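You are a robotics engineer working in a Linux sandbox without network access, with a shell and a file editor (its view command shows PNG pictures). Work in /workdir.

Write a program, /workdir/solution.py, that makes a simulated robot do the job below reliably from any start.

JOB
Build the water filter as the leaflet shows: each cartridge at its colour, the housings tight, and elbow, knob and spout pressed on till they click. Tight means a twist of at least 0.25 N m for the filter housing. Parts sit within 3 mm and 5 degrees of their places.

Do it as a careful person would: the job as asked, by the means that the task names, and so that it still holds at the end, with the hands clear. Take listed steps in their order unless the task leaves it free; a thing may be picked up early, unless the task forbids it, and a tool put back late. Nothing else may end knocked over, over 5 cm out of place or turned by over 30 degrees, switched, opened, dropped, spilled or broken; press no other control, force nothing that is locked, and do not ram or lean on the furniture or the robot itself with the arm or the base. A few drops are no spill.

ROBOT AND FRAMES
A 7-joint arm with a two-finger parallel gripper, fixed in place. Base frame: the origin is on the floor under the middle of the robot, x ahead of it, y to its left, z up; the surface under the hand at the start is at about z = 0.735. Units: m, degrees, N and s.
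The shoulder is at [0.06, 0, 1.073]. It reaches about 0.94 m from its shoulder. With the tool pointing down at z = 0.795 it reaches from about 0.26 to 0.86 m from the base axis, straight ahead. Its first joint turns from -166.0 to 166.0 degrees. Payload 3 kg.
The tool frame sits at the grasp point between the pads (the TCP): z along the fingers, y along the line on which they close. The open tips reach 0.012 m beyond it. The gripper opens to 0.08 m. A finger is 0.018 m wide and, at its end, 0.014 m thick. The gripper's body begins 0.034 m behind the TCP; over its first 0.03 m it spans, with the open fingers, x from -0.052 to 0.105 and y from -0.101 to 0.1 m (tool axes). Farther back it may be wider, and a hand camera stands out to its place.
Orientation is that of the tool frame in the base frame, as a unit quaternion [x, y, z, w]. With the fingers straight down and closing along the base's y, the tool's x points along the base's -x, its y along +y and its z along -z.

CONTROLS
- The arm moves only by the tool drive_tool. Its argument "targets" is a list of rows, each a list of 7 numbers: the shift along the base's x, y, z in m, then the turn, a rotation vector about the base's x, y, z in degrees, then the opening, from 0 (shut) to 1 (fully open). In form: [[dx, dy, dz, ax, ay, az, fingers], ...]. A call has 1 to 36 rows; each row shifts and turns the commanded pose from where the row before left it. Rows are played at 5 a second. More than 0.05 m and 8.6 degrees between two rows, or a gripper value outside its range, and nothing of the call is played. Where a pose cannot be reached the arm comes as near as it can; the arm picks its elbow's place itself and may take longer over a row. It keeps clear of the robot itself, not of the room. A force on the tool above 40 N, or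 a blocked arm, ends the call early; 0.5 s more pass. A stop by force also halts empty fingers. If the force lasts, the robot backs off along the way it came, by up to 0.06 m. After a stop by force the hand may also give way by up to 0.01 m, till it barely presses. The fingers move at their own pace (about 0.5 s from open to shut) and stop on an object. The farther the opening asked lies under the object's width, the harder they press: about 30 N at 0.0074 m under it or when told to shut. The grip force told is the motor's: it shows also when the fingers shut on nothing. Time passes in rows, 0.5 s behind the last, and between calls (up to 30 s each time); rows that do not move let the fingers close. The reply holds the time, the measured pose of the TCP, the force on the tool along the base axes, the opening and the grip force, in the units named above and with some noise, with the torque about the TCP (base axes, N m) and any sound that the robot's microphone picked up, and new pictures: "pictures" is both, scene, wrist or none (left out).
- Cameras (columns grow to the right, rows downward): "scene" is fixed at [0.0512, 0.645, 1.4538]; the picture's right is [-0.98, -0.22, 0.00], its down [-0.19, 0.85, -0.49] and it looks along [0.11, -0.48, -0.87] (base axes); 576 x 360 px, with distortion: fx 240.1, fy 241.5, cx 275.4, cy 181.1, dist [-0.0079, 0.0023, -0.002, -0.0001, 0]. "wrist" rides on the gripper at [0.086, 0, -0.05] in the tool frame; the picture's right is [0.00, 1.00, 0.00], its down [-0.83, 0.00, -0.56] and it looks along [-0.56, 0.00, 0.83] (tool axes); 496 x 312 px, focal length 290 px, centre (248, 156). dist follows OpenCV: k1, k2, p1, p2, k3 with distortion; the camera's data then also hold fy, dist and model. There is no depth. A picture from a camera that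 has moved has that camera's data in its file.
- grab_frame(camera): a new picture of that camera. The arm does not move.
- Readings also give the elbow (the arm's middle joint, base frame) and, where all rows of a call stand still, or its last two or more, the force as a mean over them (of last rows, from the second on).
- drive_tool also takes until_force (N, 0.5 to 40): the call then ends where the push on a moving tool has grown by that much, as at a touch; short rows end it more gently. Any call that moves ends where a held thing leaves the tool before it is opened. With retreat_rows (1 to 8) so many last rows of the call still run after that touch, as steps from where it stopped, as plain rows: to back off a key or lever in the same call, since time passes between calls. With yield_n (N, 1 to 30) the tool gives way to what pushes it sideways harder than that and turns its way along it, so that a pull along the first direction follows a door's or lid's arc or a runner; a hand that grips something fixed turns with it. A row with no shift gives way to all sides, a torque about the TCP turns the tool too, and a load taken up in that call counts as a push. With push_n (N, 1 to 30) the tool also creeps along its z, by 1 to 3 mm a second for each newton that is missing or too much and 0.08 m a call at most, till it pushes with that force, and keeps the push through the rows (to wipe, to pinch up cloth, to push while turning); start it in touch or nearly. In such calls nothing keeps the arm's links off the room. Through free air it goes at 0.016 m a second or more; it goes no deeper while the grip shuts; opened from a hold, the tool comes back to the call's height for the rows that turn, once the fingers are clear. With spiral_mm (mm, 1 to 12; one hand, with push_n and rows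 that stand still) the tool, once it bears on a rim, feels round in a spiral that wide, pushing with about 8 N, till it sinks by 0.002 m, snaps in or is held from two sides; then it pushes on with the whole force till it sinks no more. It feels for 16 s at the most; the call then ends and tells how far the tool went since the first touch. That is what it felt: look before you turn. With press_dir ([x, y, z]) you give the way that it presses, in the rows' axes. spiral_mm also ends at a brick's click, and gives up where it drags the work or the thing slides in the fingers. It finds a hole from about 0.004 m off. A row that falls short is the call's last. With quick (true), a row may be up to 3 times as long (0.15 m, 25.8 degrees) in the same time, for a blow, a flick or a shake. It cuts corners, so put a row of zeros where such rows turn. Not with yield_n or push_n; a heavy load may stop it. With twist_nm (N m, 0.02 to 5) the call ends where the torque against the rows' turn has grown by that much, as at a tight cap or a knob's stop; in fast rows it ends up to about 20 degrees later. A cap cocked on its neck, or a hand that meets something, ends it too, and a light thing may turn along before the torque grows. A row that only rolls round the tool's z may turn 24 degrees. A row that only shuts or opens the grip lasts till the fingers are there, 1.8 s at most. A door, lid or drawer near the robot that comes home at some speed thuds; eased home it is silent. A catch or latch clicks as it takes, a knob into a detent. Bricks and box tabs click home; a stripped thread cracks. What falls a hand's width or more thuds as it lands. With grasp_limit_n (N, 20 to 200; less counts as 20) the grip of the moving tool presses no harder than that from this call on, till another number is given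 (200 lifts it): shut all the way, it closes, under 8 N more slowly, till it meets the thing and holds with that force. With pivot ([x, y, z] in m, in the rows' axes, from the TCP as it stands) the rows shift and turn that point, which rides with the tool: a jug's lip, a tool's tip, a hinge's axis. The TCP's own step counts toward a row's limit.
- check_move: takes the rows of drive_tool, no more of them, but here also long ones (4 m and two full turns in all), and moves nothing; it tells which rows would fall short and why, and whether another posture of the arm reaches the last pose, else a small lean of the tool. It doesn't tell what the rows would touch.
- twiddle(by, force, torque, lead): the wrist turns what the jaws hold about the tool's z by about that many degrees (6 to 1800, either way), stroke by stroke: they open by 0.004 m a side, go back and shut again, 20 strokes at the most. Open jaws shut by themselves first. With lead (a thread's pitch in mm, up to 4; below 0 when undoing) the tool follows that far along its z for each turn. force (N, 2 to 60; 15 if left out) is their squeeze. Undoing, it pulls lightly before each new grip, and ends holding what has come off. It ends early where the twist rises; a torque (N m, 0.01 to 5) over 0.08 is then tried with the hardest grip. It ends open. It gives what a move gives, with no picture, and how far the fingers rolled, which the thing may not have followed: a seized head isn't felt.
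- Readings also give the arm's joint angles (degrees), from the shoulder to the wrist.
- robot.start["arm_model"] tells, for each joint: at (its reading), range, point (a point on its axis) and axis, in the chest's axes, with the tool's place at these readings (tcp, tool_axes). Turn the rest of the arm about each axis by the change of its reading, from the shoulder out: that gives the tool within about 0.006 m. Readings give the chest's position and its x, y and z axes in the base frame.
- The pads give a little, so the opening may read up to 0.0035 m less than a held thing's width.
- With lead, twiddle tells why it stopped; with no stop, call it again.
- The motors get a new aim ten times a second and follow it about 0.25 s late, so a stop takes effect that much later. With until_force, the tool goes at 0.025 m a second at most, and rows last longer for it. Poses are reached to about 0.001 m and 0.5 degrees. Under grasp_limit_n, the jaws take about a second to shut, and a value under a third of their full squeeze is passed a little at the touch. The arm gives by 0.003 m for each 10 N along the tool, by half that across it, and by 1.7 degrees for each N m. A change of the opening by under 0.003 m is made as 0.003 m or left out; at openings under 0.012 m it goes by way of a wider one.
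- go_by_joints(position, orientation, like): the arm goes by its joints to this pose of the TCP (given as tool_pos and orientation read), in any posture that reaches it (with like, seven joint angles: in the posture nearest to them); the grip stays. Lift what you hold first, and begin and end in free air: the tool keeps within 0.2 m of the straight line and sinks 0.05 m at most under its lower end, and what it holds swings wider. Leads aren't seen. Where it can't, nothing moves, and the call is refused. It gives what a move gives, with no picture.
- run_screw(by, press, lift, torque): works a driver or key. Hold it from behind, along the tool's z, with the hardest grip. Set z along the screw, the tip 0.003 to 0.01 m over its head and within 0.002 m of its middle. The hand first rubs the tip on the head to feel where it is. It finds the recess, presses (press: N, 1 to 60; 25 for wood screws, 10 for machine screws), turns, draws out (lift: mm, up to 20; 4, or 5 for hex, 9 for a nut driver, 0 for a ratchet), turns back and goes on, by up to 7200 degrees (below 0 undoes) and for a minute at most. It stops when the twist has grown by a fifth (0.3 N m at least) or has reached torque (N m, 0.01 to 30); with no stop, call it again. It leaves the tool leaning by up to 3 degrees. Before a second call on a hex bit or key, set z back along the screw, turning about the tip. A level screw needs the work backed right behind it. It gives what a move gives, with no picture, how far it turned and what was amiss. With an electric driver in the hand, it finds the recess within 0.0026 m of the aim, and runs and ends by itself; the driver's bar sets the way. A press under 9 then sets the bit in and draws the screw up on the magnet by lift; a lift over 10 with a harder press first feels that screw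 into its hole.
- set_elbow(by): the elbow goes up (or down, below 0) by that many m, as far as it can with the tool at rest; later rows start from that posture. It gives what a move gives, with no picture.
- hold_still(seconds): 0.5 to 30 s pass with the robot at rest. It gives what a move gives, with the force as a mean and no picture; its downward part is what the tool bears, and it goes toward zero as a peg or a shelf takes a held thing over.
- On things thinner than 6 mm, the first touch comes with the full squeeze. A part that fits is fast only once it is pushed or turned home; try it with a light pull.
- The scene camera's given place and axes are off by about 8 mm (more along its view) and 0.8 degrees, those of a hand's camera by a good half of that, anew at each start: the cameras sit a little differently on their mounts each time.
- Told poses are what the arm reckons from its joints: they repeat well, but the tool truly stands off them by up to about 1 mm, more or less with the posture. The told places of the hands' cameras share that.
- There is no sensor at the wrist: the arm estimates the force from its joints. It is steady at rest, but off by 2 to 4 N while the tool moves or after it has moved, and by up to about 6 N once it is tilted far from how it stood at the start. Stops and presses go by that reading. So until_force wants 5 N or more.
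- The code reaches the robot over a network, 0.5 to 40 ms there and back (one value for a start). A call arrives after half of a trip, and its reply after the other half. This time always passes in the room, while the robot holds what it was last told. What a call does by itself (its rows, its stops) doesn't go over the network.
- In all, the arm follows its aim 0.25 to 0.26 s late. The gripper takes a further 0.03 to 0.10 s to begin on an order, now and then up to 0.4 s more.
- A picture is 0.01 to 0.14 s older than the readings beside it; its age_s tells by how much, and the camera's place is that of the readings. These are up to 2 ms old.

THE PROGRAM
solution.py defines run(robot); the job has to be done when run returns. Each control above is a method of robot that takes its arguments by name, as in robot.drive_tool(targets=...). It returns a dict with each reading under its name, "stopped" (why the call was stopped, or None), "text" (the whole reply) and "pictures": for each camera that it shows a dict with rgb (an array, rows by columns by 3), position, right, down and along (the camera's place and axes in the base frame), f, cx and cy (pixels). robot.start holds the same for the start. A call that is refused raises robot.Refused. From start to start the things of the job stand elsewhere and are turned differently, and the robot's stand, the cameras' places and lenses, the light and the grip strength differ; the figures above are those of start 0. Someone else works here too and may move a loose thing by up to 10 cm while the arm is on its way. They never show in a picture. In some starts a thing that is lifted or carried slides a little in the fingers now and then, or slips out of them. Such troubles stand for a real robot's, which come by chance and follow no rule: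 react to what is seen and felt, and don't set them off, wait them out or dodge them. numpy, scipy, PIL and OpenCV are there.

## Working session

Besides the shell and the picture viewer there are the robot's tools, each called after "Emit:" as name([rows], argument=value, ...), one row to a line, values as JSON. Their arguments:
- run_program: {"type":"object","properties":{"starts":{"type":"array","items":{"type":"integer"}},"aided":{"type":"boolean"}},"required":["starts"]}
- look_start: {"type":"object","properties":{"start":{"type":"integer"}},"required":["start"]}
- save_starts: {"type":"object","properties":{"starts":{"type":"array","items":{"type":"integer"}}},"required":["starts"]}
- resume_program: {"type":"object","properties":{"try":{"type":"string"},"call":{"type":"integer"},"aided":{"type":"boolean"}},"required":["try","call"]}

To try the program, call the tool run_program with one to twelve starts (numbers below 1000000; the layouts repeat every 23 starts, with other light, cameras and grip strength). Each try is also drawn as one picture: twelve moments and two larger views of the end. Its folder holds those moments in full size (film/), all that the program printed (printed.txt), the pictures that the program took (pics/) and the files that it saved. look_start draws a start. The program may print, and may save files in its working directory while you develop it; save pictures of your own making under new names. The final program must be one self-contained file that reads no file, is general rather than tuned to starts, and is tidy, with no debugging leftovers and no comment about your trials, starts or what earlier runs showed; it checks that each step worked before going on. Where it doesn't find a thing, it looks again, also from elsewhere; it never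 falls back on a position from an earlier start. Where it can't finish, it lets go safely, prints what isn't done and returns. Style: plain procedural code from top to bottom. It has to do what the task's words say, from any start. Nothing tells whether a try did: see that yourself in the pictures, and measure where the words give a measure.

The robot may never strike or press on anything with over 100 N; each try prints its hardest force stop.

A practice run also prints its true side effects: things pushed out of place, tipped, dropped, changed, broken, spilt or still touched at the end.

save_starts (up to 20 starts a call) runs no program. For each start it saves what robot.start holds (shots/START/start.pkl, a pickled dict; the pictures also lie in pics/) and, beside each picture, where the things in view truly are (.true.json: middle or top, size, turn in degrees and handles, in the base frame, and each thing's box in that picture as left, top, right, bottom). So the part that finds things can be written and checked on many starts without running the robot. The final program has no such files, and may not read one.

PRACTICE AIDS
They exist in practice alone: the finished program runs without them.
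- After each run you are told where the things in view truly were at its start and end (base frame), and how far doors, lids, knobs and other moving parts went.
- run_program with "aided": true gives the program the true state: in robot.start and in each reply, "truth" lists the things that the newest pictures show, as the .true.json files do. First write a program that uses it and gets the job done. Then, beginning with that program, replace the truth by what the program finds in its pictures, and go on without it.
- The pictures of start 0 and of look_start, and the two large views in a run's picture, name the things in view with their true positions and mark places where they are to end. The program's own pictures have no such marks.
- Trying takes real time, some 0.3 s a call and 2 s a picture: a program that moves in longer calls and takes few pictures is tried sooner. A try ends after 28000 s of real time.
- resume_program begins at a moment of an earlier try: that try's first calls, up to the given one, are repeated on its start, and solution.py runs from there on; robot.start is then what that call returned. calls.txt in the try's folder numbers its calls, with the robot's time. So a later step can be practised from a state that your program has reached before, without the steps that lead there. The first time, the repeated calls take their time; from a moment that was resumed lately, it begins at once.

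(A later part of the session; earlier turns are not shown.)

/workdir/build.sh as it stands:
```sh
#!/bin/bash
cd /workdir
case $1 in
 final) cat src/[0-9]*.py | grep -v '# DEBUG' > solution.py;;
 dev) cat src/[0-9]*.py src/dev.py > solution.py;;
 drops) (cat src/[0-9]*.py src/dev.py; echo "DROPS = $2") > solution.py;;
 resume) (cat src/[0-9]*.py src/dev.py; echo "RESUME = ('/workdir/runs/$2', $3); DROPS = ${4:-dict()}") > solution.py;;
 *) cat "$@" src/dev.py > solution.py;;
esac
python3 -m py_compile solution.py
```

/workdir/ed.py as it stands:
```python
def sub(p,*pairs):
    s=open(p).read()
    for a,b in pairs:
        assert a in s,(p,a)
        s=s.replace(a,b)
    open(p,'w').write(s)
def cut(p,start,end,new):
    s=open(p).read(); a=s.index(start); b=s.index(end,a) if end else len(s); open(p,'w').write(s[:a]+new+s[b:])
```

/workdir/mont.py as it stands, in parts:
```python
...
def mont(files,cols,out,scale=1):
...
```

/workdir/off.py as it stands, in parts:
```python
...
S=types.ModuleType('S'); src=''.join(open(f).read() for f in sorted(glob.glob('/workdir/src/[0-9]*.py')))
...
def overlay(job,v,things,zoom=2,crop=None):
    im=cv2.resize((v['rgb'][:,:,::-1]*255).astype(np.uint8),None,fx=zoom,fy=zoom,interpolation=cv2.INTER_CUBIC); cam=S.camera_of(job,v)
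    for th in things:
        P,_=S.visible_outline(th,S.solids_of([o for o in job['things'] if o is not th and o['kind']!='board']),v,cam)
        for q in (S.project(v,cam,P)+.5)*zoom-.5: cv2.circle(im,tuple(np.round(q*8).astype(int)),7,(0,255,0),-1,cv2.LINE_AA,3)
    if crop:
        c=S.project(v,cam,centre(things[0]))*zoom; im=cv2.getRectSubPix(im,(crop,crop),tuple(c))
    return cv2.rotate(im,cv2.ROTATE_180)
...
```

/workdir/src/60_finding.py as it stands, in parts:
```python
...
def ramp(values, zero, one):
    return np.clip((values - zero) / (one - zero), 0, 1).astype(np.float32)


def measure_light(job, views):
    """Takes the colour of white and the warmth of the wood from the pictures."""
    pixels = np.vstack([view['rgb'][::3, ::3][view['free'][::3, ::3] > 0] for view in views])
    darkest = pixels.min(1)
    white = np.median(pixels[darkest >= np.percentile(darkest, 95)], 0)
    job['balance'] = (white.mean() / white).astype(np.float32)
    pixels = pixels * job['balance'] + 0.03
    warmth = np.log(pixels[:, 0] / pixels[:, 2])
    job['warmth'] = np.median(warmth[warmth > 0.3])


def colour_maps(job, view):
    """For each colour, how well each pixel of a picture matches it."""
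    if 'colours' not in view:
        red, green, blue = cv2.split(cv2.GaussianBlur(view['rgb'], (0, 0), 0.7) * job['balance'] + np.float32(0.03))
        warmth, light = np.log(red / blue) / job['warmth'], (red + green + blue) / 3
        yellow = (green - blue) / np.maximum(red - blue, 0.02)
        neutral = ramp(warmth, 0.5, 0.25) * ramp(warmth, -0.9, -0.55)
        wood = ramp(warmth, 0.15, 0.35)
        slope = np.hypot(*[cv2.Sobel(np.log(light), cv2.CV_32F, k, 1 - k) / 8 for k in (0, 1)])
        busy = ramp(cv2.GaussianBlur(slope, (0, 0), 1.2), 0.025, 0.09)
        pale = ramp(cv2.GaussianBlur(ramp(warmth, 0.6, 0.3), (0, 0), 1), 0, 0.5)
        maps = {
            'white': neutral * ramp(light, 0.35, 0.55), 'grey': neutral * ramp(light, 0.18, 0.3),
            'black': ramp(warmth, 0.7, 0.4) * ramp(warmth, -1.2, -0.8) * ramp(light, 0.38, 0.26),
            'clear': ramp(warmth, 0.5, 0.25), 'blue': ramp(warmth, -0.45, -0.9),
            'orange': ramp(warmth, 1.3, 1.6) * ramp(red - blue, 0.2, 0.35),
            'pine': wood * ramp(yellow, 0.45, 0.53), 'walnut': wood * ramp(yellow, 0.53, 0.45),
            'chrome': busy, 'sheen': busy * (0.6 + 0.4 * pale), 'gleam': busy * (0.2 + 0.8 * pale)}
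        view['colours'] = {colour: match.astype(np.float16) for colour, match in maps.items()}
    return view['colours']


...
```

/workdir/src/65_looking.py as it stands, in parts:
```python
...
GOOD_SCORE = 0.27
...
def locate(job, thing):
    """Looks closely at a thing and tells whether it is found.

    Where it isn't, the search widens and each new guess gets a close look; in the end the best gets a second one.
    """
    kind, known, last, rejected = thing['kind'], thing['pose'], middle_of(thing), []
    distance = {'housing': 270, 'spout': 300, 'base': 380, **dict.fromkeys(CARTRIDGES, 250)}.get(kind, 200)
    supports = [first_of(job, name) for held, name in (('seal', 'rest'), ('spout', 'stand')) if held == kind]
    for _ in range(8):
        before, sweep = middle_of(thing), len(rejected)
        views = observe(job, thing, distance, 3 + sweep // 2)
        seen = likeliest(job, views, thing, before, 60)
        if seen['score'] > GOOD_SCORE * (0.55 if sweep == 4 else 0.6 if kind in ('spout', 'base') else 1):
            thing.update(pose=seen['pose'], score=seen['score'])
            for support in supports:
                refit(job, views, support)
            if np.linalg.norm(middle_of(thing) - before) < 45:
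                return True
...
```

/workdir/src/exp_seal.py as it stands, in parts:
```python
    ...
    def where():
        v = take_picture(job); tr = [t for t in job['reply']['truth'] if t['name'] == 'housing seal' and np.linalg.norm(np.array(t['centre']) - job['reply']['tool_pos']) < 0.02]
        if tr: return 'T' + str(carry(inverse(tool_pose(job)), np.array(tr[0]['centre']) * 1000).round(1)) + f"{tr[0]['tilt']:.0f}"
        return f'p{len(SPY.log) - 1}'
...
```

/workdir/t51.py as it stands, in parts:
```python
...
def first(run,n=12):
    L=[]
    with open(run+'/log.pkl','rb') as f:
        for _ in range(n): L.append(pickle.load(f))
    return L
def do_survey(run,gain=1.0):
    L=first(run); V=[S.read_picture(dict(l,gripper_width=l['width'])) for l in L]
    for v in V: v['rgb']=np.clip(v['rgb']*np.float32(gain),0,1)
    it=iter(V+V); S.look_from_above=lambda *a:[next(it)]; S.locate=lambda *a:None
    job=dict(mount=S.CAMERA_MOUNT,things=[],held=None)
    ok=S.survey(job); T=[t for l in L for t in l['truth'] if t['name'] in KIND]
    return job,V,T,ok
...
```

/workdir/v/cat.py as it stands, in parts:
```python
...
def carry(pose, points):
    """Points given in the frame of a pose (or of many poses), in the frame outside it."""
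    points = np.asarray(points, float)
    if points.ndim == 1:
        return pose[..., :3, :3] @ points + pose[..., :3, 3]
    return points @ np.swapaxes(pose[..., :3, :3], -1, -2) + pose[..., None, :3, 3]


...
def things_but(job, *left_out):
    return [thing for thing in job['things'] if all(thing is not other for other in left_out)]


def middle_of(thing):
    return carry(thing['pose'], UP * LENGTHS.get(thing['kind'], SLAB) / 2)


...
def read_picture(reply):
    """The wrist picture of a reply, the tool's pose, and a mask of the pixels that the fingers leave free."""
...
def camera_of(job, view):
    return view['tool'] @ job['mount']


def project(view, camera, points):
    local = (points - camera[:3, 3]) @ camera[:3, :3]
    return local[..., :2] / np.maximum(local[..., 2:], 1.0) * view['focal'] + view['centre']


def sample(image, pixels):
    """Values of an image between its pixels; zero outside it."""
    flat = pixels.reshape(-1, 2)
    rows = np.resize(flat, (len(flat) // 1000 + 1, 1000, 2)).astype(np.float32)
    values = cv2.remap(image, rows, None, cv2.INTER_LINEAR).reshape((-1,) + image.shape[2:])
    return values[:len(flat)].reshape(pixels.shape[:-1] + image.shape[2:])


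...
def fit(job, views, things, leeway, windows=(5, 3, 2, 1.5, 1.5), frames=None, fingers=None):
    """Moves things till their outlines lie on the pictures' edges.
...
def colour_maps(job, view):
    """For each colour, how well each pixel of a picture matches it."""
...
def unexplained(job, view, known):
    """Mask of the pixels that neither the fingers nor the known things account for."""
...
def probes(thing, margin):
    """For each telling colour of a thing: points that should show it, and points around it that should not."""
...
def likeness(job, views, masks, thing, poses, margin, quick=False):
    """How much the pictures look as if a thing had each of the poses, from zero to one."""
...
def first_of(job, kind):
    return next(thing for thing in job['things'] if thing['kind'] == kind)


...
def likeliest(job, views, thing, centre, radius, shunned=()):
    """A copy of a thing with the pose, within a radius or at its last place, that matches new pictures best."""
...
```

View /workdir/v/a.png

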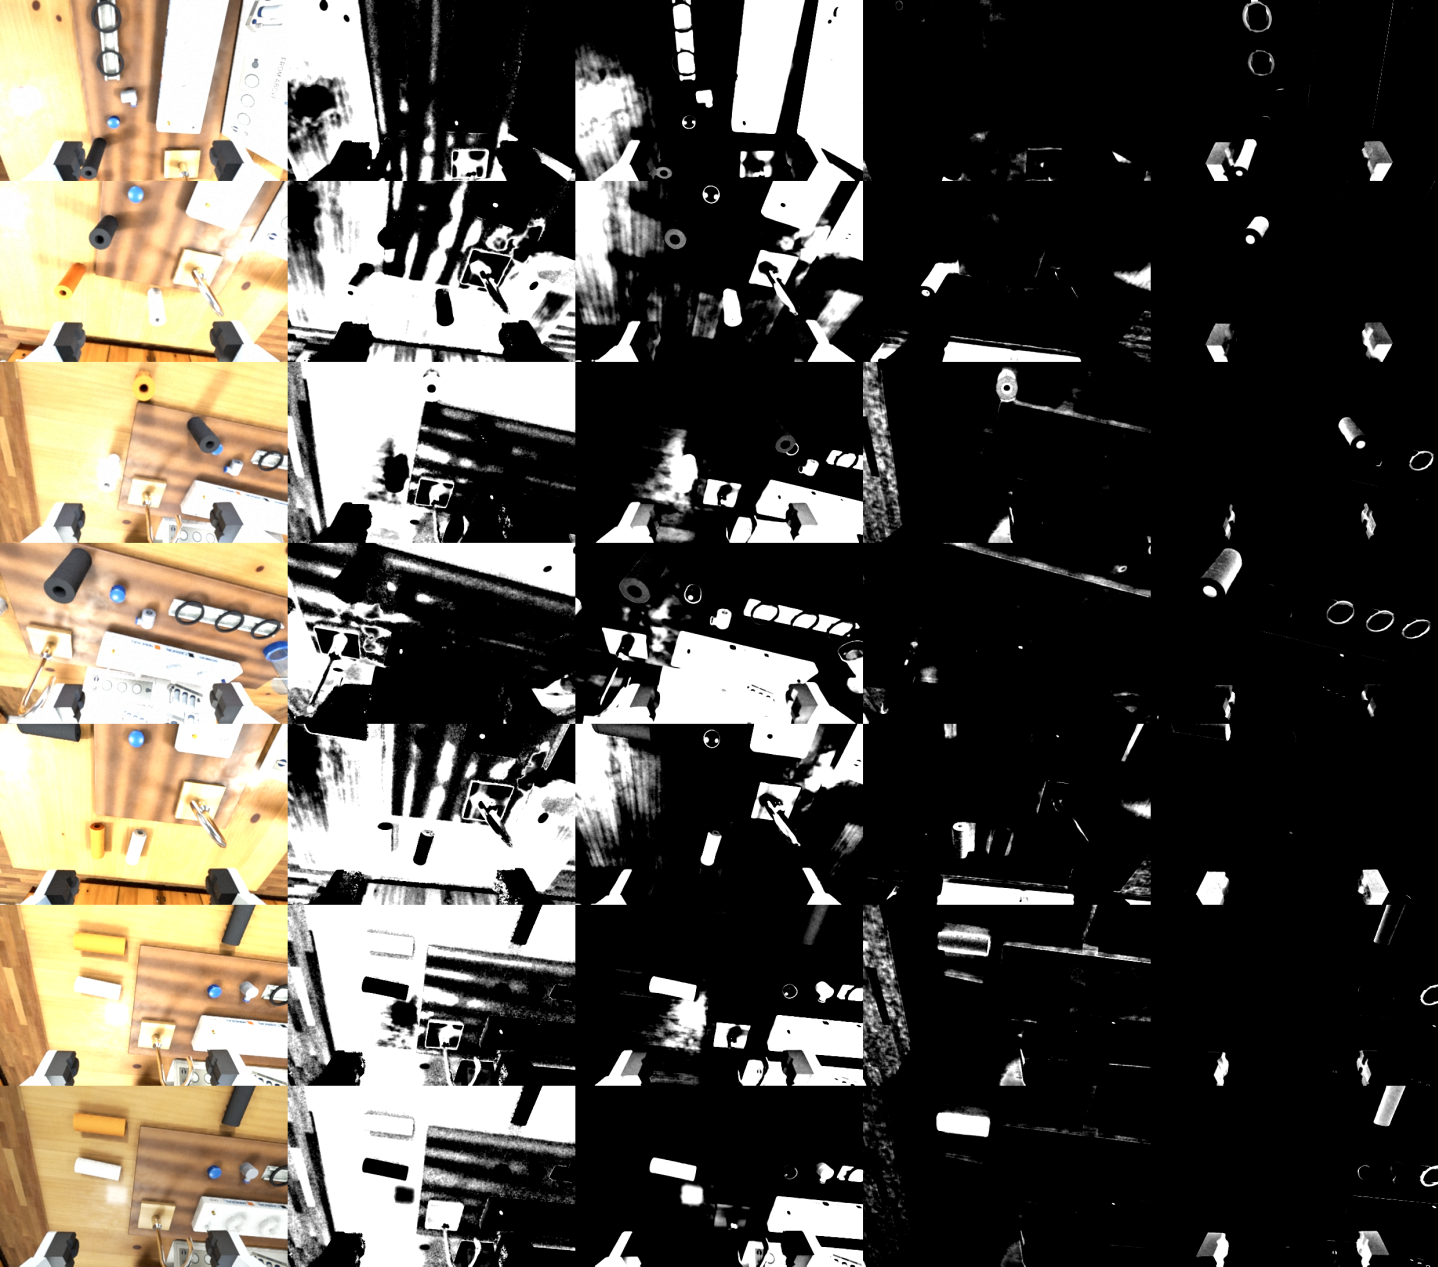

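```bash
cd /workdir && cat > e1.py <<'EOF'
from ed import sub
sub('src/60_finding.py',
('''def measure_light(job, views):
    """Takes the colour of white and the warmth of the wood from the pictures."""
''','''def balanced(job, rgb):
    """Red, green and blue without the camera's cast; red that is burnt out is guessed from the other two."""
    red, green, blue = np.moveaxis(rgb * job['balance'] + np.float32(0.03), -1, 0)
    return np.where(rgb[..., 0] > 0.97, np.maximum(red, green * np.sqrt(green / blue)), red), green, blue


def measure_light(job, views):
    """Takes from the pictures the colour of white, the warmth of the wood, and how far they are overexposed."""
'''),
('''    pixels = pixels * job['balance'] + 0.03
    warmth = np.log(pixels[:, 0] / pixels[:, 2])
''','''    job['glare'] = float(np.clip(np.percentile(pixels.mean(1), 20) / 0.36, 1, 1.8))
    red, _, blue = balanced(job, pixels)
    warmth = np.log(red / blue)
'''),
('''        red, green, blue = cv2.split(cv2.GaussianBlur(view['rgb'], (0, 0), 0.7) * job['balance'] + np.float32(0.03))
        warmth, light = np.log(red / blue) / job['warmth'], (red + green + blue) / 3
''','''        rgb = cv2.GaussianBlur(view['rgb'], (0, 0), 0.7)
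        red, green, blue = balanced(job, rgb)
        warmth, light = np.log(red / blue) / job['warmth'], (red + green + blue) / (3 * job['glare'])
        burnt = ramp(rgb[..., :2].min(2), 0.92, 0.97)
'''),
("""'pine': wood * ramp(yellow, 0.45, 0.53), 'walnut'""","""'pine': np.maximum(wood * ramp(yellow, 0.45, 0.53), burnt), 'walnut'"""))
EOF
PYTHONPATH=. python e1.py; export OMP_NUM_THREADS=1; cat > t53.py <<'EOF'
from t51 import *
R=[]
for run in sorted(glob.glob('runs/0*')):
    if run[5:8]<'034' or not os.path.exists(run+'/log.pkl'): continue
    try: L=first(run)
    except Exception: continue
    if L[0]['call']>5: continue
    V=[S.read_picture(dict(l,gripper_width=l['width'])) for l in L]
    f=lambda V:np.percentile(np.vstack([v['rgb'][::3,::3][v['free'][::3,::3]>0] for v in V]).mean(1),[10,20,30,50])
    R.append((run,f(V),f(V[:3])))
R.sort(key=lambda r:r[1][1]); print(len(R))
for r in R[:3]+R[len(R)//2:len(R)//2+2]+R[-12:]: print(*r)
open('v/runs.txt','w').write(' '.join(r[0][5:] for r in R))
EOF
python t53.py;  time python t51.py 052_start218 039_start64 046_start124 046_start125 046_start125:1.9 046_start134:1.7 046_start135:1.6 046_start124:1.4
```

```text
73
runs/041_start122 [0.16 0.21 0.25 0.33] [0.17 0.23 0.25 0.32]
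runs/041_start115 [0.19 0.22 0.26 0.39] [0.17 0.21 0.24 0.32]
runs/046_start133 [0.19 0.25 0.29 0.39] [0.19 0.26 0.29 0.37]
runs/038_start55 [0.24 0.3  0.34 0.44] [0.22 0.3  0.33 0.41]
runs/034_start10 [0.23 0.3  0.35 0.45] [0.25 0.33 0.36 0.44]
runs/034_start14 [0.26 0.34 0.39 0.5 ] [0.24 0.33 0.37 0.46]
runs/039_start60 [0.27 0.35 0.4  0.53] [0.25 0.35 0.39 0.49]
runs/039_start66 [0.28 0.35 0.4  0.53] [0.26 0.35 0.39 0.48]
runs/041_start114 [0.27 0.36 0.41 0.51] [0.27 0.35 0.39 0.47]
runs/038_start53 [0.28 0.36 0.41 0.51] [0.27 0.35 0.39 0.48]
runs/038_start48 [0.29 0.36 0.41 0.52] [0.26 0.36 0.39 0.48]
runs/041_start116 [0.28 0.36 0.42 0.54] [0.26 0.36 0.41 0.51]
runs/035_start34 [0.28 0.37 0.42 0.53] [0.25 0.36 0.4  0.48]
runs/039_start65 [0.29 0.37 0.43 0.56] [0.29 0.39 0.45 0.56]
runs/039_start64 [0.3  0.38 0.44 0.59] [0.3  0.4  0.45 0.57]
runs/046_start124 [0.32 0.4  0.46 0.58] [0.29 0.38 0.44 0.54]
runs/052_start218 [0.47 0.59 0.66 0.81] [0.42 0.58 0.63 0.76]
052_start218 1.0 bas0 boa33 sta35 res57 sea71 sea67 sea69 hou39 hou42 hou41 car53 min42 sed14 kno38 elb36 spo19
039_start64 1.0 bas0 boa41 sta55 res52 sea77 sea78 sea77 hou48 hou46 hou46 car49 min35 sed44 kno50 elb54 spo28
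046_start124 1.0 bas0 boa29 sta42 res55 sea73 sea73 sea74 hou44 hou39 hou33 car55 min46 sed53 kno47 elb42 spo34
046_start125 1.0 bas0 boa39 sta46 res52 sea70 sea67 sea73 hou44 hou40 hou47 car59 min51 sed52 kno48 elb52 spo37
046_start125 1.9 bas0 boa45 sta34 res58 sea79 sea72 sea77 hou44 hou42 hou44 car62 min47 sed43 kno42 elb50 spo32
046_start134 1.7 bas0 boa41 sta41 res54 sea74 sea76 sea76 hou46 hou44 hou44 car53 min45 sed27 kno42 elb44 spo24
046_start135 1.6 bas0 boa30 sta53 res59 sea79 sea77 sea76 hou41 hou40 hou39 car50 min46 sed35 kno38 elb55 spo30
046_start124 1.4 bas0 boa26 sta40 res56 sea74 sea72 sea73 hou44 hou38 hou31 car54 min45 sed47 kno38 elb40 spo34
real	1m34.043s
user	3m1.456s
sys	0m0.510s
```

```bash
cd /workdir && cat > t54.py <<'EOF'
from t51 import *
run='runs/052_start218'
job,V,T,ok=do_survey(run)
L=first(run,40); W=[S.read_picture(dict(l,gripper_width=l['width'])) for l in L]
sed=S.first_of(job,'sediment'); print(job['glare'],job['warmth'])
ims=[]
for idx in ([12,13,14],[18,19,20],[30,31,32,33]):
    vs=[W[k] for k in idx]
    b=S.likeliest(job,vs,sed,S.middle_of(sed),60)
    masks=[S.unexplained(job,v,S.things_but(job,sed)) for v in vs]
    print(idx,b['score'],'edges',S.fit(dict(job,things=S.things_but(job,sed)),vs,[dict(b)],[.01]*6,(1.5,)),'like',S.likeness(job,vs,masks,b,b['pose'][None],5))
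    for v in vs[:3]:
        cam=S.camera_of(job,v); (c,inner,outer,w),=S.probes(b,5)
        print('   in',np.percentile(S.sample(v['rgb'],S.project(v,cam,S.carry(b['pose'],inner)))[:,2],[10,50,90]),'out',np.percentile(S.sample(v['rgb'],S.project(v,cam,S.carry(b['pose'],outer)))[:,2],[10,50,90]))
        if len(ims)<18: ims+= [overlay(job,v,[b],1), cv2.rotate(cv2.cvtColor((S.colour_maps(job,v)['white'].astype(np.float32)*255).astype(np.uint8),cv2.COLOR_GRAY2BGR),cv2.ROTATE_180)]
mont(ims,6,'v/a.png',.5)
EOF
python t54.py
```

```text
1.6448801755905151 0.5801257
   likeliest sediment 60 [0.23, 0.25] at [929. 150. 785.] moved [-1.92 -1.52  0.65]
[12, 13, 14] 0.2545309574373307 edges [np.float64(0.49032258064516127)] like [0.52]
   in [0.99 1.   1.  ] out [0.71 0.98 1.  ]
   in [0.85 1.   1.  ] out [0.38 0.71 1.  ]
   in [0.99 1.   1.  ] out [0.55 0.82 1.  ]
   likeliest sediment 60 [0.2, 0.22] at [929. 151. 785.] moved [-2.16 -1.23  0.58]
[18, 19, 20] 0.21705865474194772 edges [np.float64(0.42071197411003236)] like [0.52]
   in [0.99 1.   1.  ] out [0.72 0.99 1.  ]
   in [0.86 1.   1.  ] out [0.4  0.73 1.  ]
   in [0.99 1.   1.  ] out [0.53 0.8  1.  ]
   likeliest sediment 60 [0.29, 0.28] at [929. 151. 785.] moved [-2.06 -0.78  0.84]
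[30, 31, 32, 33] 0.2880768230912083 edges [np.float64(0.534446764091858)] like [0.53]
   in [0.99 1.   1.  ] out [0.77 0.95 1.  ]
   in [0.92 1.   1.  ] out [0.34 0.76 1.  ]
   in [0.96 1.   1.  ] out [0.43 0.76 1.  ]
```

View /workdir/v/a.png

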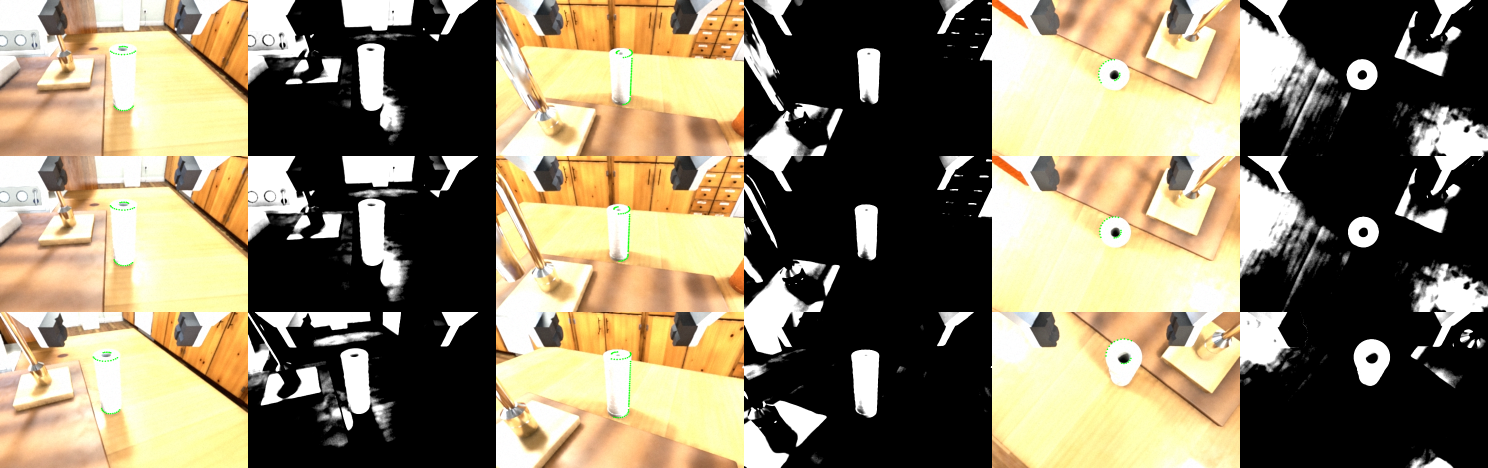

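```bash
cd /workdir && cat src/85_fitting.py; grep -n "GOOD_SCORE" src/*.py
```

```text
# ---------------------------------------------------------------------------- fitting parts to the base

SEAT_HEIGHTS = {'seal': SLAB, 'housing': 40.0, 'elbow': SLAB, 'knob': SLAB, 'spout': SLAB,
                **dict.fromkeys(CARTRIDGES, BOSS_TOP)}
# Heights of a part's foot over its seat: where it is checked on the way down, where it has entered, where it is let go.
WAYS_DOWN = {'seal': ((23,), 13.5, 12), 'housing': ((124, 22), 16, 7.5), 'elbow': ((23,), 9.5, 0),
             'knob': ((20,), 7, 0), 'spout': ((34,), 10, 0), **dict.fromkeys(CARTRIDGES, ((34,), 11, 0))}
SNAPPING = ('elbow', 'knob', 'spout')
FEELERS = [(0, 0), (1.4, 0), (-1.4, 0), (0, 1.4), (0, -1.4), (2.8, 0), (-2.8, 0), (1.5, 1.8), (-1.5, -1.8), (1.5, -1.8),
           (-1.5, 1.8), (4.2, 0), (-4.2, 0)]
THREAD_PITCH, THREAD_ANGLE, TIGHT = 3.0, 1080.0, 0.4


def base_seen(job, views):
    """The base's pose as pictures show it; None if they don't show it about where it was thought to be."""
    seen, others = dict(job['base']), dict(job, things=things_but(job, job['base']))
    edges = fit(others, views, [seen], [1, 1, 0.2, 0.01, 0.01, 0.3], (5, 3, 2, 1.5))[0]
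    print('   base_seen', round(edges, 2), *step_between(job['base']['pose'], seen['pose']))  # DEBUG
    return seen['pose'] if edges > 0.35 and separation(seen['pose'], job['base']['pose']) < 4 else None


def base_in_place(job, views):
    """Checks, if it shows past the held part, that the base hasn't been moved; finds it again if it has."""
    views = [past_held(job, view) for view in views]
    if in_view(job, views, job['base']) and base_seen(job, views) is None:
        print('!! base not seen', job['held']['kind'], SPY.n)  # DEBUG
        locate(job, job['base'])
        return False
    return True


def centre_on_stub(job, view, goal):
    """A pose on the base, shifted to where a close picture shows the stub that it is meant for."""
    pieces = [dict(piece, edges='sides foot top') for piece in SHAPES['base'][1:]
              if np.linalg.norm((job['base']['pose'] @ piece['pose'] - goal)[:2, 3]) < 10]
    stub = dict(job['base'], shape=pieces[:1])
    edges = fit(dict(job, things=[]), [view], [stub], [1, 1, 0.01, 0.01, 0.01, 0.01], (5, 3, 2, 1.5))[0]
    print('   stub', round(edges, 2), step_between(job['base']['pose'], stub['pose'])[0])  # DEBUG
    return stub['pose'] @ inverse(job['base']['pose']) @ goal if edges > 0.45 else goal


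def line_up(job, seat, wary):
    """Brings the held part to just over its seat, checking the grip and the base; gives the pose to aim at, or None."""
    part, kind = job['held'], job['held']['kind']
    heights, _, release = WAYS_DOWN[kind]
    goals = alike_poses(kind, job['base']['pose'] @ seat)[:len(SPINS)]
    costs = efforts(tool_for(job, goals, release), job['width'], obstacles(job), heights[0] - release)
    goal = goals[np.argmin(costs + threaded(job) * separation(goals, part['pose']) / 60)]
    if threaded(job):
        move_straight(job, tool_for(job, goal, heights[0]), pace=3)
    elif not reachable(job, tool_for(job, goal, release)) or not travel(job, tool_for(job, goal, heights[0] + PEEK)):
        print('!! line_up: not got there', kind, SPY.n)  # DEBUG
        return None
    for height in heights:
        views = sink_and_look(job, goal, height)
        if lost_hold(job):
            return None
        measure_grip(job, views)
        if wary and height == heights[0] and not base_in_place(job, views):
            return None
        if kind in SNAPPING:
            goal = centre_on_stub(job, past_held(job, views[-1]), goal)
        if not reachable(job, tool_for(job, goal, release)):
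            print('!! line_up: not reachable after measuring', kind, SPY.n)  # DEBUG
            return None
        above = (part['pose'] - goal)[2, 3] - height
        if above > 5:
            print('!! line_up: stuck', kind, SPY.n)  # DEBUG
            return None
        if above < -4:
            rise(job, -above)
        move_straight(job, tool_for(job, goal, height), pace=5)
    return goal


def over_rim(job, goal):
    """Lowers a seal a little way over its boss, and looks that it has stayed level, as it does if it clears the rim."""
    stopped_at = lower(job, goal, 13.5)
    measure_grip(job, [take_picture(job)])
    return stopped_at < 15.5 and angle_between(job['held']['pose'][:3, 2], goal[:3, 2]) < 4


def feel_in(job, goal):
    """Lowers the held part onto its stub, feeling round if it lands on the rim; gives the pose it took, or None."""
    part, kind = job['held'], job['held']['kind']
    heights, entered, release = WAYS_DOWN[kind]
    across, stubby = turn(z=heading(job['aim'][:3, 1]) - 90), kind in ('knob', 'elbow')
    for number, offset in enumerate(FEELERS[::5 if stubby else 1]):
        trial = shift(*carry(across, (*offset, 0))) @ goal
        if number:
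            rise(job, max(heights[-1] - 2 - (part['pose'] - goal)[2, 3], 4))
            if kind == 'spout' and number % 3 == 2:
                measure_grip(job, [take_picture(job)])
            move_straight(job, tool_for(job, trial, (part['pose'] - goal)[2, 3]))
        if kind != 'seal' or over_rim(job, trial):
            if lower(job, trial, release - 25) >= entered and stubby and not lost_hold(job):
                pause(job, 3, push_n=9, spiral_mm=4, press_dir=[0, 0, -1])
                job['aim'], trial = tool_pose(job), shift(*(part['pose'] - trial)[:2, 3]) @ trial
                print('!! spiral', kind, SPY.n, (part['pose'] - goal)[:3, 3])  # DEBUG
            if (part['pose'] - goal)[2, 3] < entered and not lost_hold(job):
                return trial
        if lost_hold(job):
            break
    return None


def put_down(job, goal):
    """Sets the held part down at a free place and lets go of it; tells whether that worked."""
    kind = job['held']['kind']
    height = 20 if kind == 'seal' else 35
    if not travel(job, tool_for(job, goal, height + PEEK)):
        return False
    views = sink_and_look(job, goal, height)
    if (kind != 'seal' or job['width'] == WALL) and not lost_hold(job):
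        measure_grip(job, views)
    if lost_hold(job) or goal[2, 3] > BOARD + SLAB and not base_in_place(job, views):
        return False
    if not reachable(job, tool_for(job, goal)):
        return False
    touched = move_straight(job, tool_for(job, goal, height), pace=4, until_force=TOUCH)
    if on_peg(kind, goal):
        landed = not touched and feel_in(job, goal) is not None
    else:
        if not touched and lower(job, goal, 8, pace=5) < 10:
            lower(job, goal, -30)
        landed = bool(job['reply']['stopped']) and not lost_hold(job)
    if landed:
        let_go(job)
    return landed


def put_aside(job):
    """Frees the hand: sets the held part down at a free place, or else right below where it is."""
    part = job['held']
    for stops in [] if threaded(job) else stops_for(job, part):
        goals = stops.reshape(-1, 4, 4)
        costs = efforts(goals @ inverse(job['grip']), job['width'], obstacles(job), 35)
        if lost_hold(job) or np.isfinite(costs.min()) and put_down(job, goals[np.argmin(costs)]):
            break
    if job['held'] and not lost_hold(job):
        move_straight(job, shift(z=TABLE - heights_of(part)[0] - 5) @ job['aim'], pace=3, until_force=TOUCH)
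    if job['held']:
        let_go(job)


def press_home(job, goal):
    """Presses the held part down till it clicks."""
    for force in (22, 30, 36):
        if 'snap' not in job['sounds'] and not lost_hold(job):
            lower(job, goal, -16, force, pace=1.0)
    job['held']['fast'] = 'snap' in job['sounds']
    return job['held']['fast']


def insert(job, seat):
    """Puts the held part on its seat, and presses it on if it has to click; tells whether that worked."""
    for attempt in range(3):
        job['sounds'] = ''
        goal = line_up(job, seat, attempt == 0)
        goal = goal if goal is None else feel_in(job, goal)
        if goal is not None and (job['held']['kind'] not in SNAPPING or press_home(job, goal)):
            return True
        print('!! insert failed', job['held']['kind'], SPY.n)  # DEBUG
        if lost_hold(job) or rise(job, 4 if threaded(job) else 25, until_force=15):
            break
    return False


def plan_stroke(job, housing, axis):
    """The grip and the angles, from first to last, of the longest stroke with which a housing can be turned."""
    angles, tilts = np.arange(0, -720, -5), np.arange(-24, 25, 4)
    grips = shift(z=103) @ turn(y=tilts) @ DOWN
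    costs = efforts((axis @ turn(z=angles[:72]))[:, None] @ grips, 56, obstacles(job, housing), 10)
    strokes = []
    for grip, tilt, column in zip(grips, tilts, np.tile(costs, (2, 1)).T):
        for first in range(72):
            count = min(np.argmax(np.r_[column[first:], np.inf] > 2.6), 29)
            rolls = posture(axis @ turn(z=angles[first:first + max(count, 1)]) @ grip)['roll']
            if count > 4 and np.abs(np.diff(rolls)).max() < 30:
                strokes.append((5 * count - 2 * abs(tilt) - 20 * column[first:first + count].mean(), grip,
                                angles[first], angles[first + count - 1]))
    return max(strokes, key=lambda stroke: stroke[0])[1:] if strokes else None


def screw(job, angle, pace):
    """Turns the hand clockwise down the thread till the twist rises; tells how far it turned."""
    before, count = job['aim'], int(np.ceil(angle / pace))
    drive(job, [(-UP * angle / count * THREAD_PITCH / 360, -UP * angle / count)] * count, twist_nm=TIGHT)
    return -step_between(before, job['aim'])[1][2]


def screw_tight(job, housing, seat):
    """Screws a housing down stroke by stroke, till two grips in a row meet the twist; tells whether it got tight."""
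    axis = job['base']['pose'] @ seat
    stroke = plan_stroke(job, housing, axis)
    if stroke is None:
        return False
    grip, first, last = stroke
    print('   stroke', first, last, grip[:3, 2])  # DEBUG
    start, turned, stops = axis @ turn(z=first) @ grip, 0.0, 0
    set_opening(job, 64)
    if not travel(job, shift(z=55) @ start):
        return False
    blocked = move_straight(job, shift(z=THREAD_ANGLE * THREAD_PITCH / 360) @ start, pace=5, until_force=TOUCH)
    while not blocked and stops < 2 and turned < THREAD_ANGLE + 720 and abs(shut(job) - 52) < 4:
        quick = 0 if stops else np.clip(THREAD_ANGLE - 25 - turned, 0, first - last)
        done = screw(job, quick, 7) if quick else 0
        if not (quick and job['reply']['stopped']) and quick < first - last:
            done += screw(job, first - last - quick, 1.5 if turned < THREAD_ANGLE + 60 else 2.5)
        turned += done
        met = 'torque' in (job['reply']['stopped'] or '')
        stops = met * (1 + stops * (done < 15))
        print('   turned', round(turned), job['reply']['torque'], job['reply']['contact_force'], (job['reply']['stopped'] or '')[:60])  # DEBUG
        set_opening(job, 64)
        trust_readings(job, 0.2)
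        if stops < 2:
            blocked = move_straight(job, shift(z=max(THREAD_ANGLE - turned, 0) * THREAD_PITCH / 360) @ start)
    set_opening(job, 64)
    rise(job, 50)
    housing['fast'] = stops == 2
    return housing['fast']


def sits_on(part, place, highest=3.0):
    """Whether a part stands at a place, square and turned the right way, and no higher over it than highest."""
    pose = min(alike_poses(part['kind'], part['pose']), key=lambda pose: np.abs(pose - place).sum())
    x, y, z = carry(inverse(place), pose[:3, 3])
    askew = [angle_between(pose[:3, axis], place[:3, axis]) for axis in ((0, 2) if part['kind'] in KEYED else (2,))]
    return np.hypot(x, y) < 2.8 and -6 < z < highest and max(askew) < 4.5


def inspect(job, part, seat):
    """Looks whether a part sits well on its seat, and leaves it with the pose in which it is seen."""
    kind, base = part['kind'], job['base']
    part['pose'] = base['pose'] @ seat
    target = carry(part['pose'], UP * min(LENGTHS[kind] / 2, 60))
    views = observe(job, part, 300 if LENGTHS[kind] > 50 else 220, 2, target)
    seen = base_seen(job, views)
    seen = base['pose'] if seen is None else seen
    base['pose'] = shift(*0.4 * (seen - base['pose'])[:2, 3]) @ base['pose']
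    place, starts = seen @ seat, list(shift(z=[0, 6, 12]))
    if kind == 'seal':
        starts += list(shift(z=11) @ SPINS[::6] @ turn(y=20))
    options, others = [dict(part, pose=place @ start) for start in starts], dict(job, things=things_but(job, part))
    scores = np.array([fit(others, views, [option], [0.7, 0.7, 3, 1.5, 1.5, 4], (6, 4, 3, 2, 1.5), [place])[0]
                       for option in options])
    best = np.argmax(scores - 0.04 * (np.arange(len(scores)) > 0))
    part['pose'] = options[best]['pose']
    print('   inspect', scores, round(rate(job, views, part), 2), *step_between(place, part['pose']))  # DEBUG
    return scores[best] > 0.5 and rate(job, views, part) > (0.25 if kind == 'seal' else 0.03) and sits_on(part, place)


def join_base(job, part, seat):
    """From now on a fitted part counts as a piece of the base."""
    firm = part['kind'] in ('housing', 'knob', 'elbow')
    pieces = [dict(piece, pose=seat @ piece['pose'], edges=piece['edges'] * firm) for piece in part['shape']]
    job['base']['shape'] = job['base']['shape'] + pieces
    job['things'] = things_but(job, part)

src/60_finding.py:305:    elif max(thing['score'] for thing in found) < GOOD_SCORE:
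src/65_looking.py:4:GOOD_SCORE = 0.27
src/65_looking.py:110:             and upright(thing) and thing['score'] > GOOD_SCORE]
src/65_looking.py:192:        if seen['score'] > GOOD_SCORE * (0.55 if sweep == 4 else 0.6 if kind in ('spout', 'base') else 1):
src/65_looking.py:209:            support['pose'] = moved['pose'] if moved['score'] > GOOD_SCORE else support['pose']
```

```bash
cd /workdir && cat runs/051_start213/printed.txt; head -3 runs/051_start213/calls.txt; grep -n -i "force\b\|above\|40 N\|blocked" runs/051_start213/calls.txt | head; wc -l runs/051_start213/calls.txt; cat src/40_motion.py
```

```text
Slipped out of the fingers: elbow
Slipped out of the fingers: elbow
The water filter is built.
1 7.0 s drive_tool
2 7.7 s drive_tool
3 9.6 s set_elbow
977 runs/051_start213/calls.txt
# ---------------------------------------------------------------------------- moving


def tool_pose(job):
    pose = shift(*(1000 * np.array(job['reply']['tool_pos'])))
    pose[:3, :3] = Rotation.from_quat(job['reply']['orientation']).as_matrix()
    return pose


def separation(poses, pose):
    """How far poses lie from another, with a degree counting as two millimetres."""
    turns = Rotation.from_matrix(poses[..., :3, :3] @ pose[:3, :3].T).magnitude()
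    return np.hypot(np.linalg.norm(poses[..., :3, 3] - pose[:3, 3], axis=-1), 2 * np.degrees(turns))


def follow_aim(job, steps):
    """Keeps count of the commanded pose, from which the next rows will start."""
    aims, stopped, tool = job['aim'][None], job['reply']['stopped'], tool_pose(job)
    for move, rotation in steps:
        shares = np.linspace(0.05, 1, 20)[:, None]
        row = turn(*(shares * rotation).T) @ aims[-1]
        row[:, :3, 3] = aims[-1, :3, 3] + shares * move
        aims = np.vstack([aims, row])
    job['aim'] = aims[np.argmin(separation(aims, tool)) if stopped else -1]
    if separation(job['aim'], tool) > 5 or 'measured' in (stopped or ''):
        job['aim'] = tool


def drive(job, steps, **options):
    """Plays steps of (shift, turn) with the present opening; tells why the arm stopped early, if it did."""
    for batch in [steps[first:first + 36] for first in range(0, len(steps), 36)]:
        rows = [[*map(float, move / 1000), *map(float, rotation), job['opening'] / 80] for move, rotation in batch]
        job['reply'] = job['robot'].drive_tool(targets=rows, **options)
        job['sounds'] += str(job['reply'].get('heard') or '')
        follow_aim(job, batch)
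        if job['held']:
            job['held']['pose'] = tool_pose(job) @ job['grip']
        if job['reply']['stopped']:
            break
    return job['reply']['stopped']


def pause(job, rows=1, **options):
    return drive(job, [(np.zeros(3), np.zeros(3))] * rows, **options)


def set_opening(job, opening):
    """Moves the fingers and tells how far apart they have come to rest."""
    job['opening'] = float(np.clip(opening, 0, 80))
    pause(job)
    return 1000 * job['reply']['gripper_width']


def shut(job):
    """Shuts the fingers, once more if a jolt halts them, and tells how far apart they have come to rest."""
    for _ in range(3):
        width = set_opening(job, 0)
        if not job['reply']['stopped']:
            break
    return width


def trust_readings(job, share):
    """In free air, draws the count of the commanded pose a share of the way to the measured one."""
    move, rotation = step_between(job['aim'], tool_pose(job))
    place = job['aim'][:3, 3] + share * move
    job['aim'] = turn(*share * rotation) @ job['aim']
    job['aim'][:3, 3] = place


def move_straight(job, goal, pace=30.0, **options):
    move, rotation = step_between(job['aim'], goal)
    count = int(max(np.ceil(np.linalg.norm(move) / pace), np.ceil(np.linalg.norm(rotation) / 7), 1))
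    stopped = drive(job, [(move / count, rotation / count)] * count, **options)
    trust_readings(job, 0 if stopped else 0.4)
    return stopped


def rise(job, height, **options):
    return move_straight(job, shift(z=height) @ job['aim'], 12, **options)


def polar_lengths(corners):
    """Lengths of the legs between rows of polar values, with turns counted as lengths too."""
    return np.abs(np.diff(corners, axis=0) / [np.degrees(1 / corners[:, 1].max()), 1, 1, 0.3, 0.25, 0.25]).max(1)


def route(job, goal):
    """Tool poses that lead to a goal over everything in between, with a held part kept low; or None."""
    solids, points = obstacles(job), hand_points(job)
    ends = np.array([polar(job['aim']), polar(goal)])
    line = np.linspace(*ends, int(polar_lengths(ends * [1, 1, 0, 1, 1, 1])[0] / 12) + 2)
    line[1:-1, 2] = ends[:, 2].min() if job['held'] else ends[:, 2].max()
    plan, spare = carry(from_polar(line), points[::7])[..., :2], clearance(from_polar(ends), solids, points) - 2
    wanted = np.minimum(*[spare[end] + 0.3 * np.linalg.norm(plan - plan[end], axis=2).max(1) for end in (0, -1)])
    for _ in range(24):
        tight = clearance(drawn_in(line), solids, points) < np.minimum(wanted, 22)
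        if not tight[1:-1].any():
            break
        line[1:-1, 2] += 15 * tight[1:-1] * (line[1:-1, 2] < 1180)
        line[:, 2] = np.minimum(np.maximum.accumulate(line[:, 2]), np.maximum.accumulate(line[::-1, 2])[::-1])
    line[:, 2] = maximum_filter1d(line[:, 2], 3)
    corners = np.vstack([ends[0], line, ends[1]])
    marks = np.r_[0, np.cumsum(polar_lengths(corners) + 1e-6)]
    samples = np.linspace(0, marks[-1], int(marks[-1] / 5) + 2)
    path = drawn_in(np.stack([np.interp(samples, marks, column) for column in corners.T], 1))
    path[[0, -1]] = job['aim'], goal
    return path if clearance(path, solids, points).min() >= min(*spare, 3) else None


def steps_along(path, pace):
    """Cuts a path into rows that start and end gently."""
    moves = np.linalg.norm(np.diff(path[:, :3, 3], axis=0), axis=1)
    turns = Rotation.from_matrix(path[1:, :3, :3] @ path[:-1, :3, :3].transpose(0, 2, 1)).magnitude()
    marks = np.r_[0, np.cumsum(np.maximum(moves / pace, np.degrees(turns) / 6) + 1e-9)]
    sizes = np.r_[0.5, np.ones(int(marks[-1])), 0.5]
    picks = np.searchsorted(marks, np.cumsum(sizes)[:-1] / sizes.sum() * marks[-1])
    poses = path[np.r_[0, picks, len(path) - 1]]
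    return [step_between(a, b) for a, b in zip(poses, poses[1:])]


def hand_points(job):
    """Points, in the tool's frame, on the hand and on what it holds."""
    points = [BODY_POINTS, finger_points(1000 * job['reply']['gripper_width'])]
    if job['held']:
        points.append(carry(job['grip'], points_on(job['held']['kind'])))
    return np.vstack(points)


def lost_hold(job):
    """Whether the part that was held has left the fingers."""
    return bool(job['held']) and 1000 * job['reply']['gripper_width'] < 0.35 * job['gripped']


def travel(job, goal):
    """Takes the tool and what it holds to a pose in free air; tells whether it got there."""
    for _ in range(3):
        path = route(job, goal)
        if path is None:
            print('!! travel: no route', SPY.n)  # DEBUG
            return False
        stopped = drive(job, steps_along(path, 24 if job['held'] else 38))
        if lost_hold(job):
            return False
        if 'force' in (stopped or ''):
            print('!! travel: bumped', SPY.n, stopped[:70])  # DEBUG
            rise(job, 25, until_force=15)
            return False
        arrived = separation(tool_pose(job), goal) < 3
        trust_readings(job, 0.75 if arrived else 1)
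        if arrived and not stopped:
            return True
    return separation(tool_pose(job), goal) < 5


def straighten_arm(job):
    """Brings the elbow back over the shoulder; left alone, it wanders sideways till a joint runs out of travel."""
    if posture(job['aim'])['elbow'][2] - 1000 * job['reply']['elbow'][2] > 15:
        job['reply'] = job['robot'].set_elbow(by=0.3)
    bearing = float(np.clip(polar(job['aim'])[0], -50, 50))
    high = from_polar([bearing, 440, 1150, 0, 0, 0])
    if abs(job['reply']['joint angles'][2]) > 50 and not job['held'] and travel(job, high):
        print('   straighten', SPY.n, job['reply']['joint angles'])  # DEBUG
        with suppress(job['robot'].Refused):
            job['reply'] = job['robot'].go_by_joints(
                position=list(high[:3, 3] / 1000), orientation=list(Rotation.from_matrix(high[:3, :3]).as_quat()),
                like=[bearing, -20, 0, 128, 0, 72, 0])
            job['aim'] = tool_pose(job)
```

```bash
cd /workdir && cat > e2.py <<'EOF'
from ed import sub
sub('src/65_looking.py',
('''    supports = [first_of(job, name) for held, name in (('seal', 'rest'), ('spout', 'stand')) if held == kind]
''','''    supports = [first_of(job, name) for held, name in (('seal', 'rest'), ('spout', 'stand')) if held == kind]
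    enough = GOOD_SCORE / np.sqrt(job['glare'])
'''),
("if seen['score'] > GOOD_SCORE * (0.55","if seen['score'] > enough * (0.55"),
("moved['pose'] if moved['score'] > GOOD_SCORE else","moved['pose'] if moved['score'] > enough else"))
EOF
PYTHONPATH=. python e2.py && ./build.sh dev
```

```text
(no output)
```

Emit:
run_program(starts=[218,213], aided=true)

```text
start 218: the program ran to its end; ended at 1571 s after 662 calls; force stops 0; side effects: none; picture: runs/053_start218/film.png
truly, at the start (base frame, m): filter base middle [0.701, 0.484, 0.783], turned -50.0 degrees; housing seal middle [0.479, 0.476, 0.762], turned -45.0 degrees; sediment cartridge middle [0.93, 0.151, 0.784], turned 44.0 degrees; housing seal middle [0.541, 0.414, 0.762], turned -45.0 degrees; carbon cartridge middle [0.716, 0.17, 0.796], turned -58.0 degrees; housing seal middle [0.603, 0.351, 0.762], turned -45.0 degrees; mineral cartridge middle [0.762, 0.034, 0.784], turned -75.0 degrees; filter housing middle [0.423, 0.774, 0.768], turned 135.0 degrees; filter housing middle [0.456, 0.581, 0.808], turned -45.0 degrees; filter housing middle [0.368, 0.629, 0.774], turned 135.0 degrees; spout middle [0.876, 0.273, 0.845], turned -85.0 degrees; tap knob middle [0.7, 0.247, 0.756], turned -45.0 degrees; inlet elbow middle [0.685, 0.32, 0.76], turned 141.0 degrees
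truly, at the end (base frame, m): filter base middle [0.706, 0.488, 0.783], turned -49.0 degrees; housing seal middle [0.706, 0.489, 0.79], turned -22.0 degrees; sediment cartridge middle [0.93, 0.151, 0.784], turned 44.0 degrees; housing seal middle [0.647, 0.557, 0.784], turned 155.0 degrees; carbon cartridge middle [0.716, 0.17, 0.796], turned -58.0 degrees; mineral cartridge middle [0.762, 0.034, 0.784], turned -75.0 degrees; filter housing middle [0.423, 0.774, 0.769], turned 135.0 degrees; filter housing middle [0.456, 0.581, 0.808], turned -45.0 degrees; filter housing middle [0.367, 0.629, 0.774], turned 135.0 degrees; spout middle [0.873, 0.273, 0.844], turned -85.0 degrees; tap knob middle [0.7, 0.248, 0.756], turned -45.0 degrees; inlet elbow middle [0.685, 0.32, 0.76], turned 141.0 degrees
truly, parts that move: mill crank turns from 0 (shut) to 360 (open) degrees: 0 at the start, 0 to 0 on the way, 0 at the end
6 not well seal 79 True; base not seen seal 129; insert failed seal 201; dropped seal 201; not well seal 250 True; not well seal 327 True Not done: seal, sediment, carbon, mineral, housing, housing, housing, elbow, knob, spout
cpu 120 calls 662 pictures 257 t 1570.7 MB 279 forced {}

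start 213: the program ran to its end; ended at 1535 s after 661 calls; force stops 0; side effects: none; picture: runs/053_start213/film.png
truly, at the start (base frame, m): filter base middle [0.651, 0.495, 0.783], turned -45.0 degrees; housing seal middle [0.443, 0.511, 0.762], turned -45.0 degrees; sediment cartridge middle [0.893, 0.187, 0.784], turned 166.0 degrees; housing seal middle [0.506, 0.449, 0.762], turned -45.0 degrees; carbon cartridge middle [0.689, 0.176, 0.796], turned 40.0 degrees; housing seal middle [0.568, 0.387, 0.762], turned -45.0 degrees; mineral cartridge middle [0.812, 0.121, 0.784], turned 23.0 degrees; filter housing middle [0.518, 0.746, 0.774], turned 32.0 degrees; filter housing middle [0.421, 0.616, 0.808], turned -45.0 degrees; filter housing middle [0.328, 0.596, 0.774], turned 4.0 degrees; spout middle [0.841, 0.308, 0.845], turned -85.0 degrees; tap knob middle [0.669, 0.269, 0.756], turned 156.0 degrees; inlet elbow middle [0.63, 0.326, 0.763], turned -135.0 degrees
truly, at the end (base frame, m): filter base middle [0.651, 0.496, 0.783], turned -45.0 degrees; sediment cartridge middle [0.587, 0.559, 0.848], turned -122.0 degrees; housing seal middle [0.587, 0.561, 0.784], turned -32.0 degrees; carbon cartridge middle [0.65, 0.496, 0.848], turned 59.0 degrees; housing seal middle [0.651, 0.497, 0.784], turned -52.0 degrees; mineral cartridge middle [0.714, 0.432, 0.848], turned 46.0 degrees; filter housing middle [0.714, 0.433, 0.848], turned 69.0 degrees; filter housing middle [0.587, 0.56, 0.848], turned -70.0 degrees; filter housing middle [0.651, 0.496, 0.848], turned 67.0 degrees; spout middle [0.757, 0.38, 0.867], turned -45.0 degrees; tap knob middle [0.743, 0.366, 0.791], turned 150.0 degrees; inlet elbow middle [0.536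, 0.611, 0.797], turned -46.0 degrees
0  The water filter is built.
cpu 182 calls 661 pictures 166 t 1534.7 MB 373 forced {}
```

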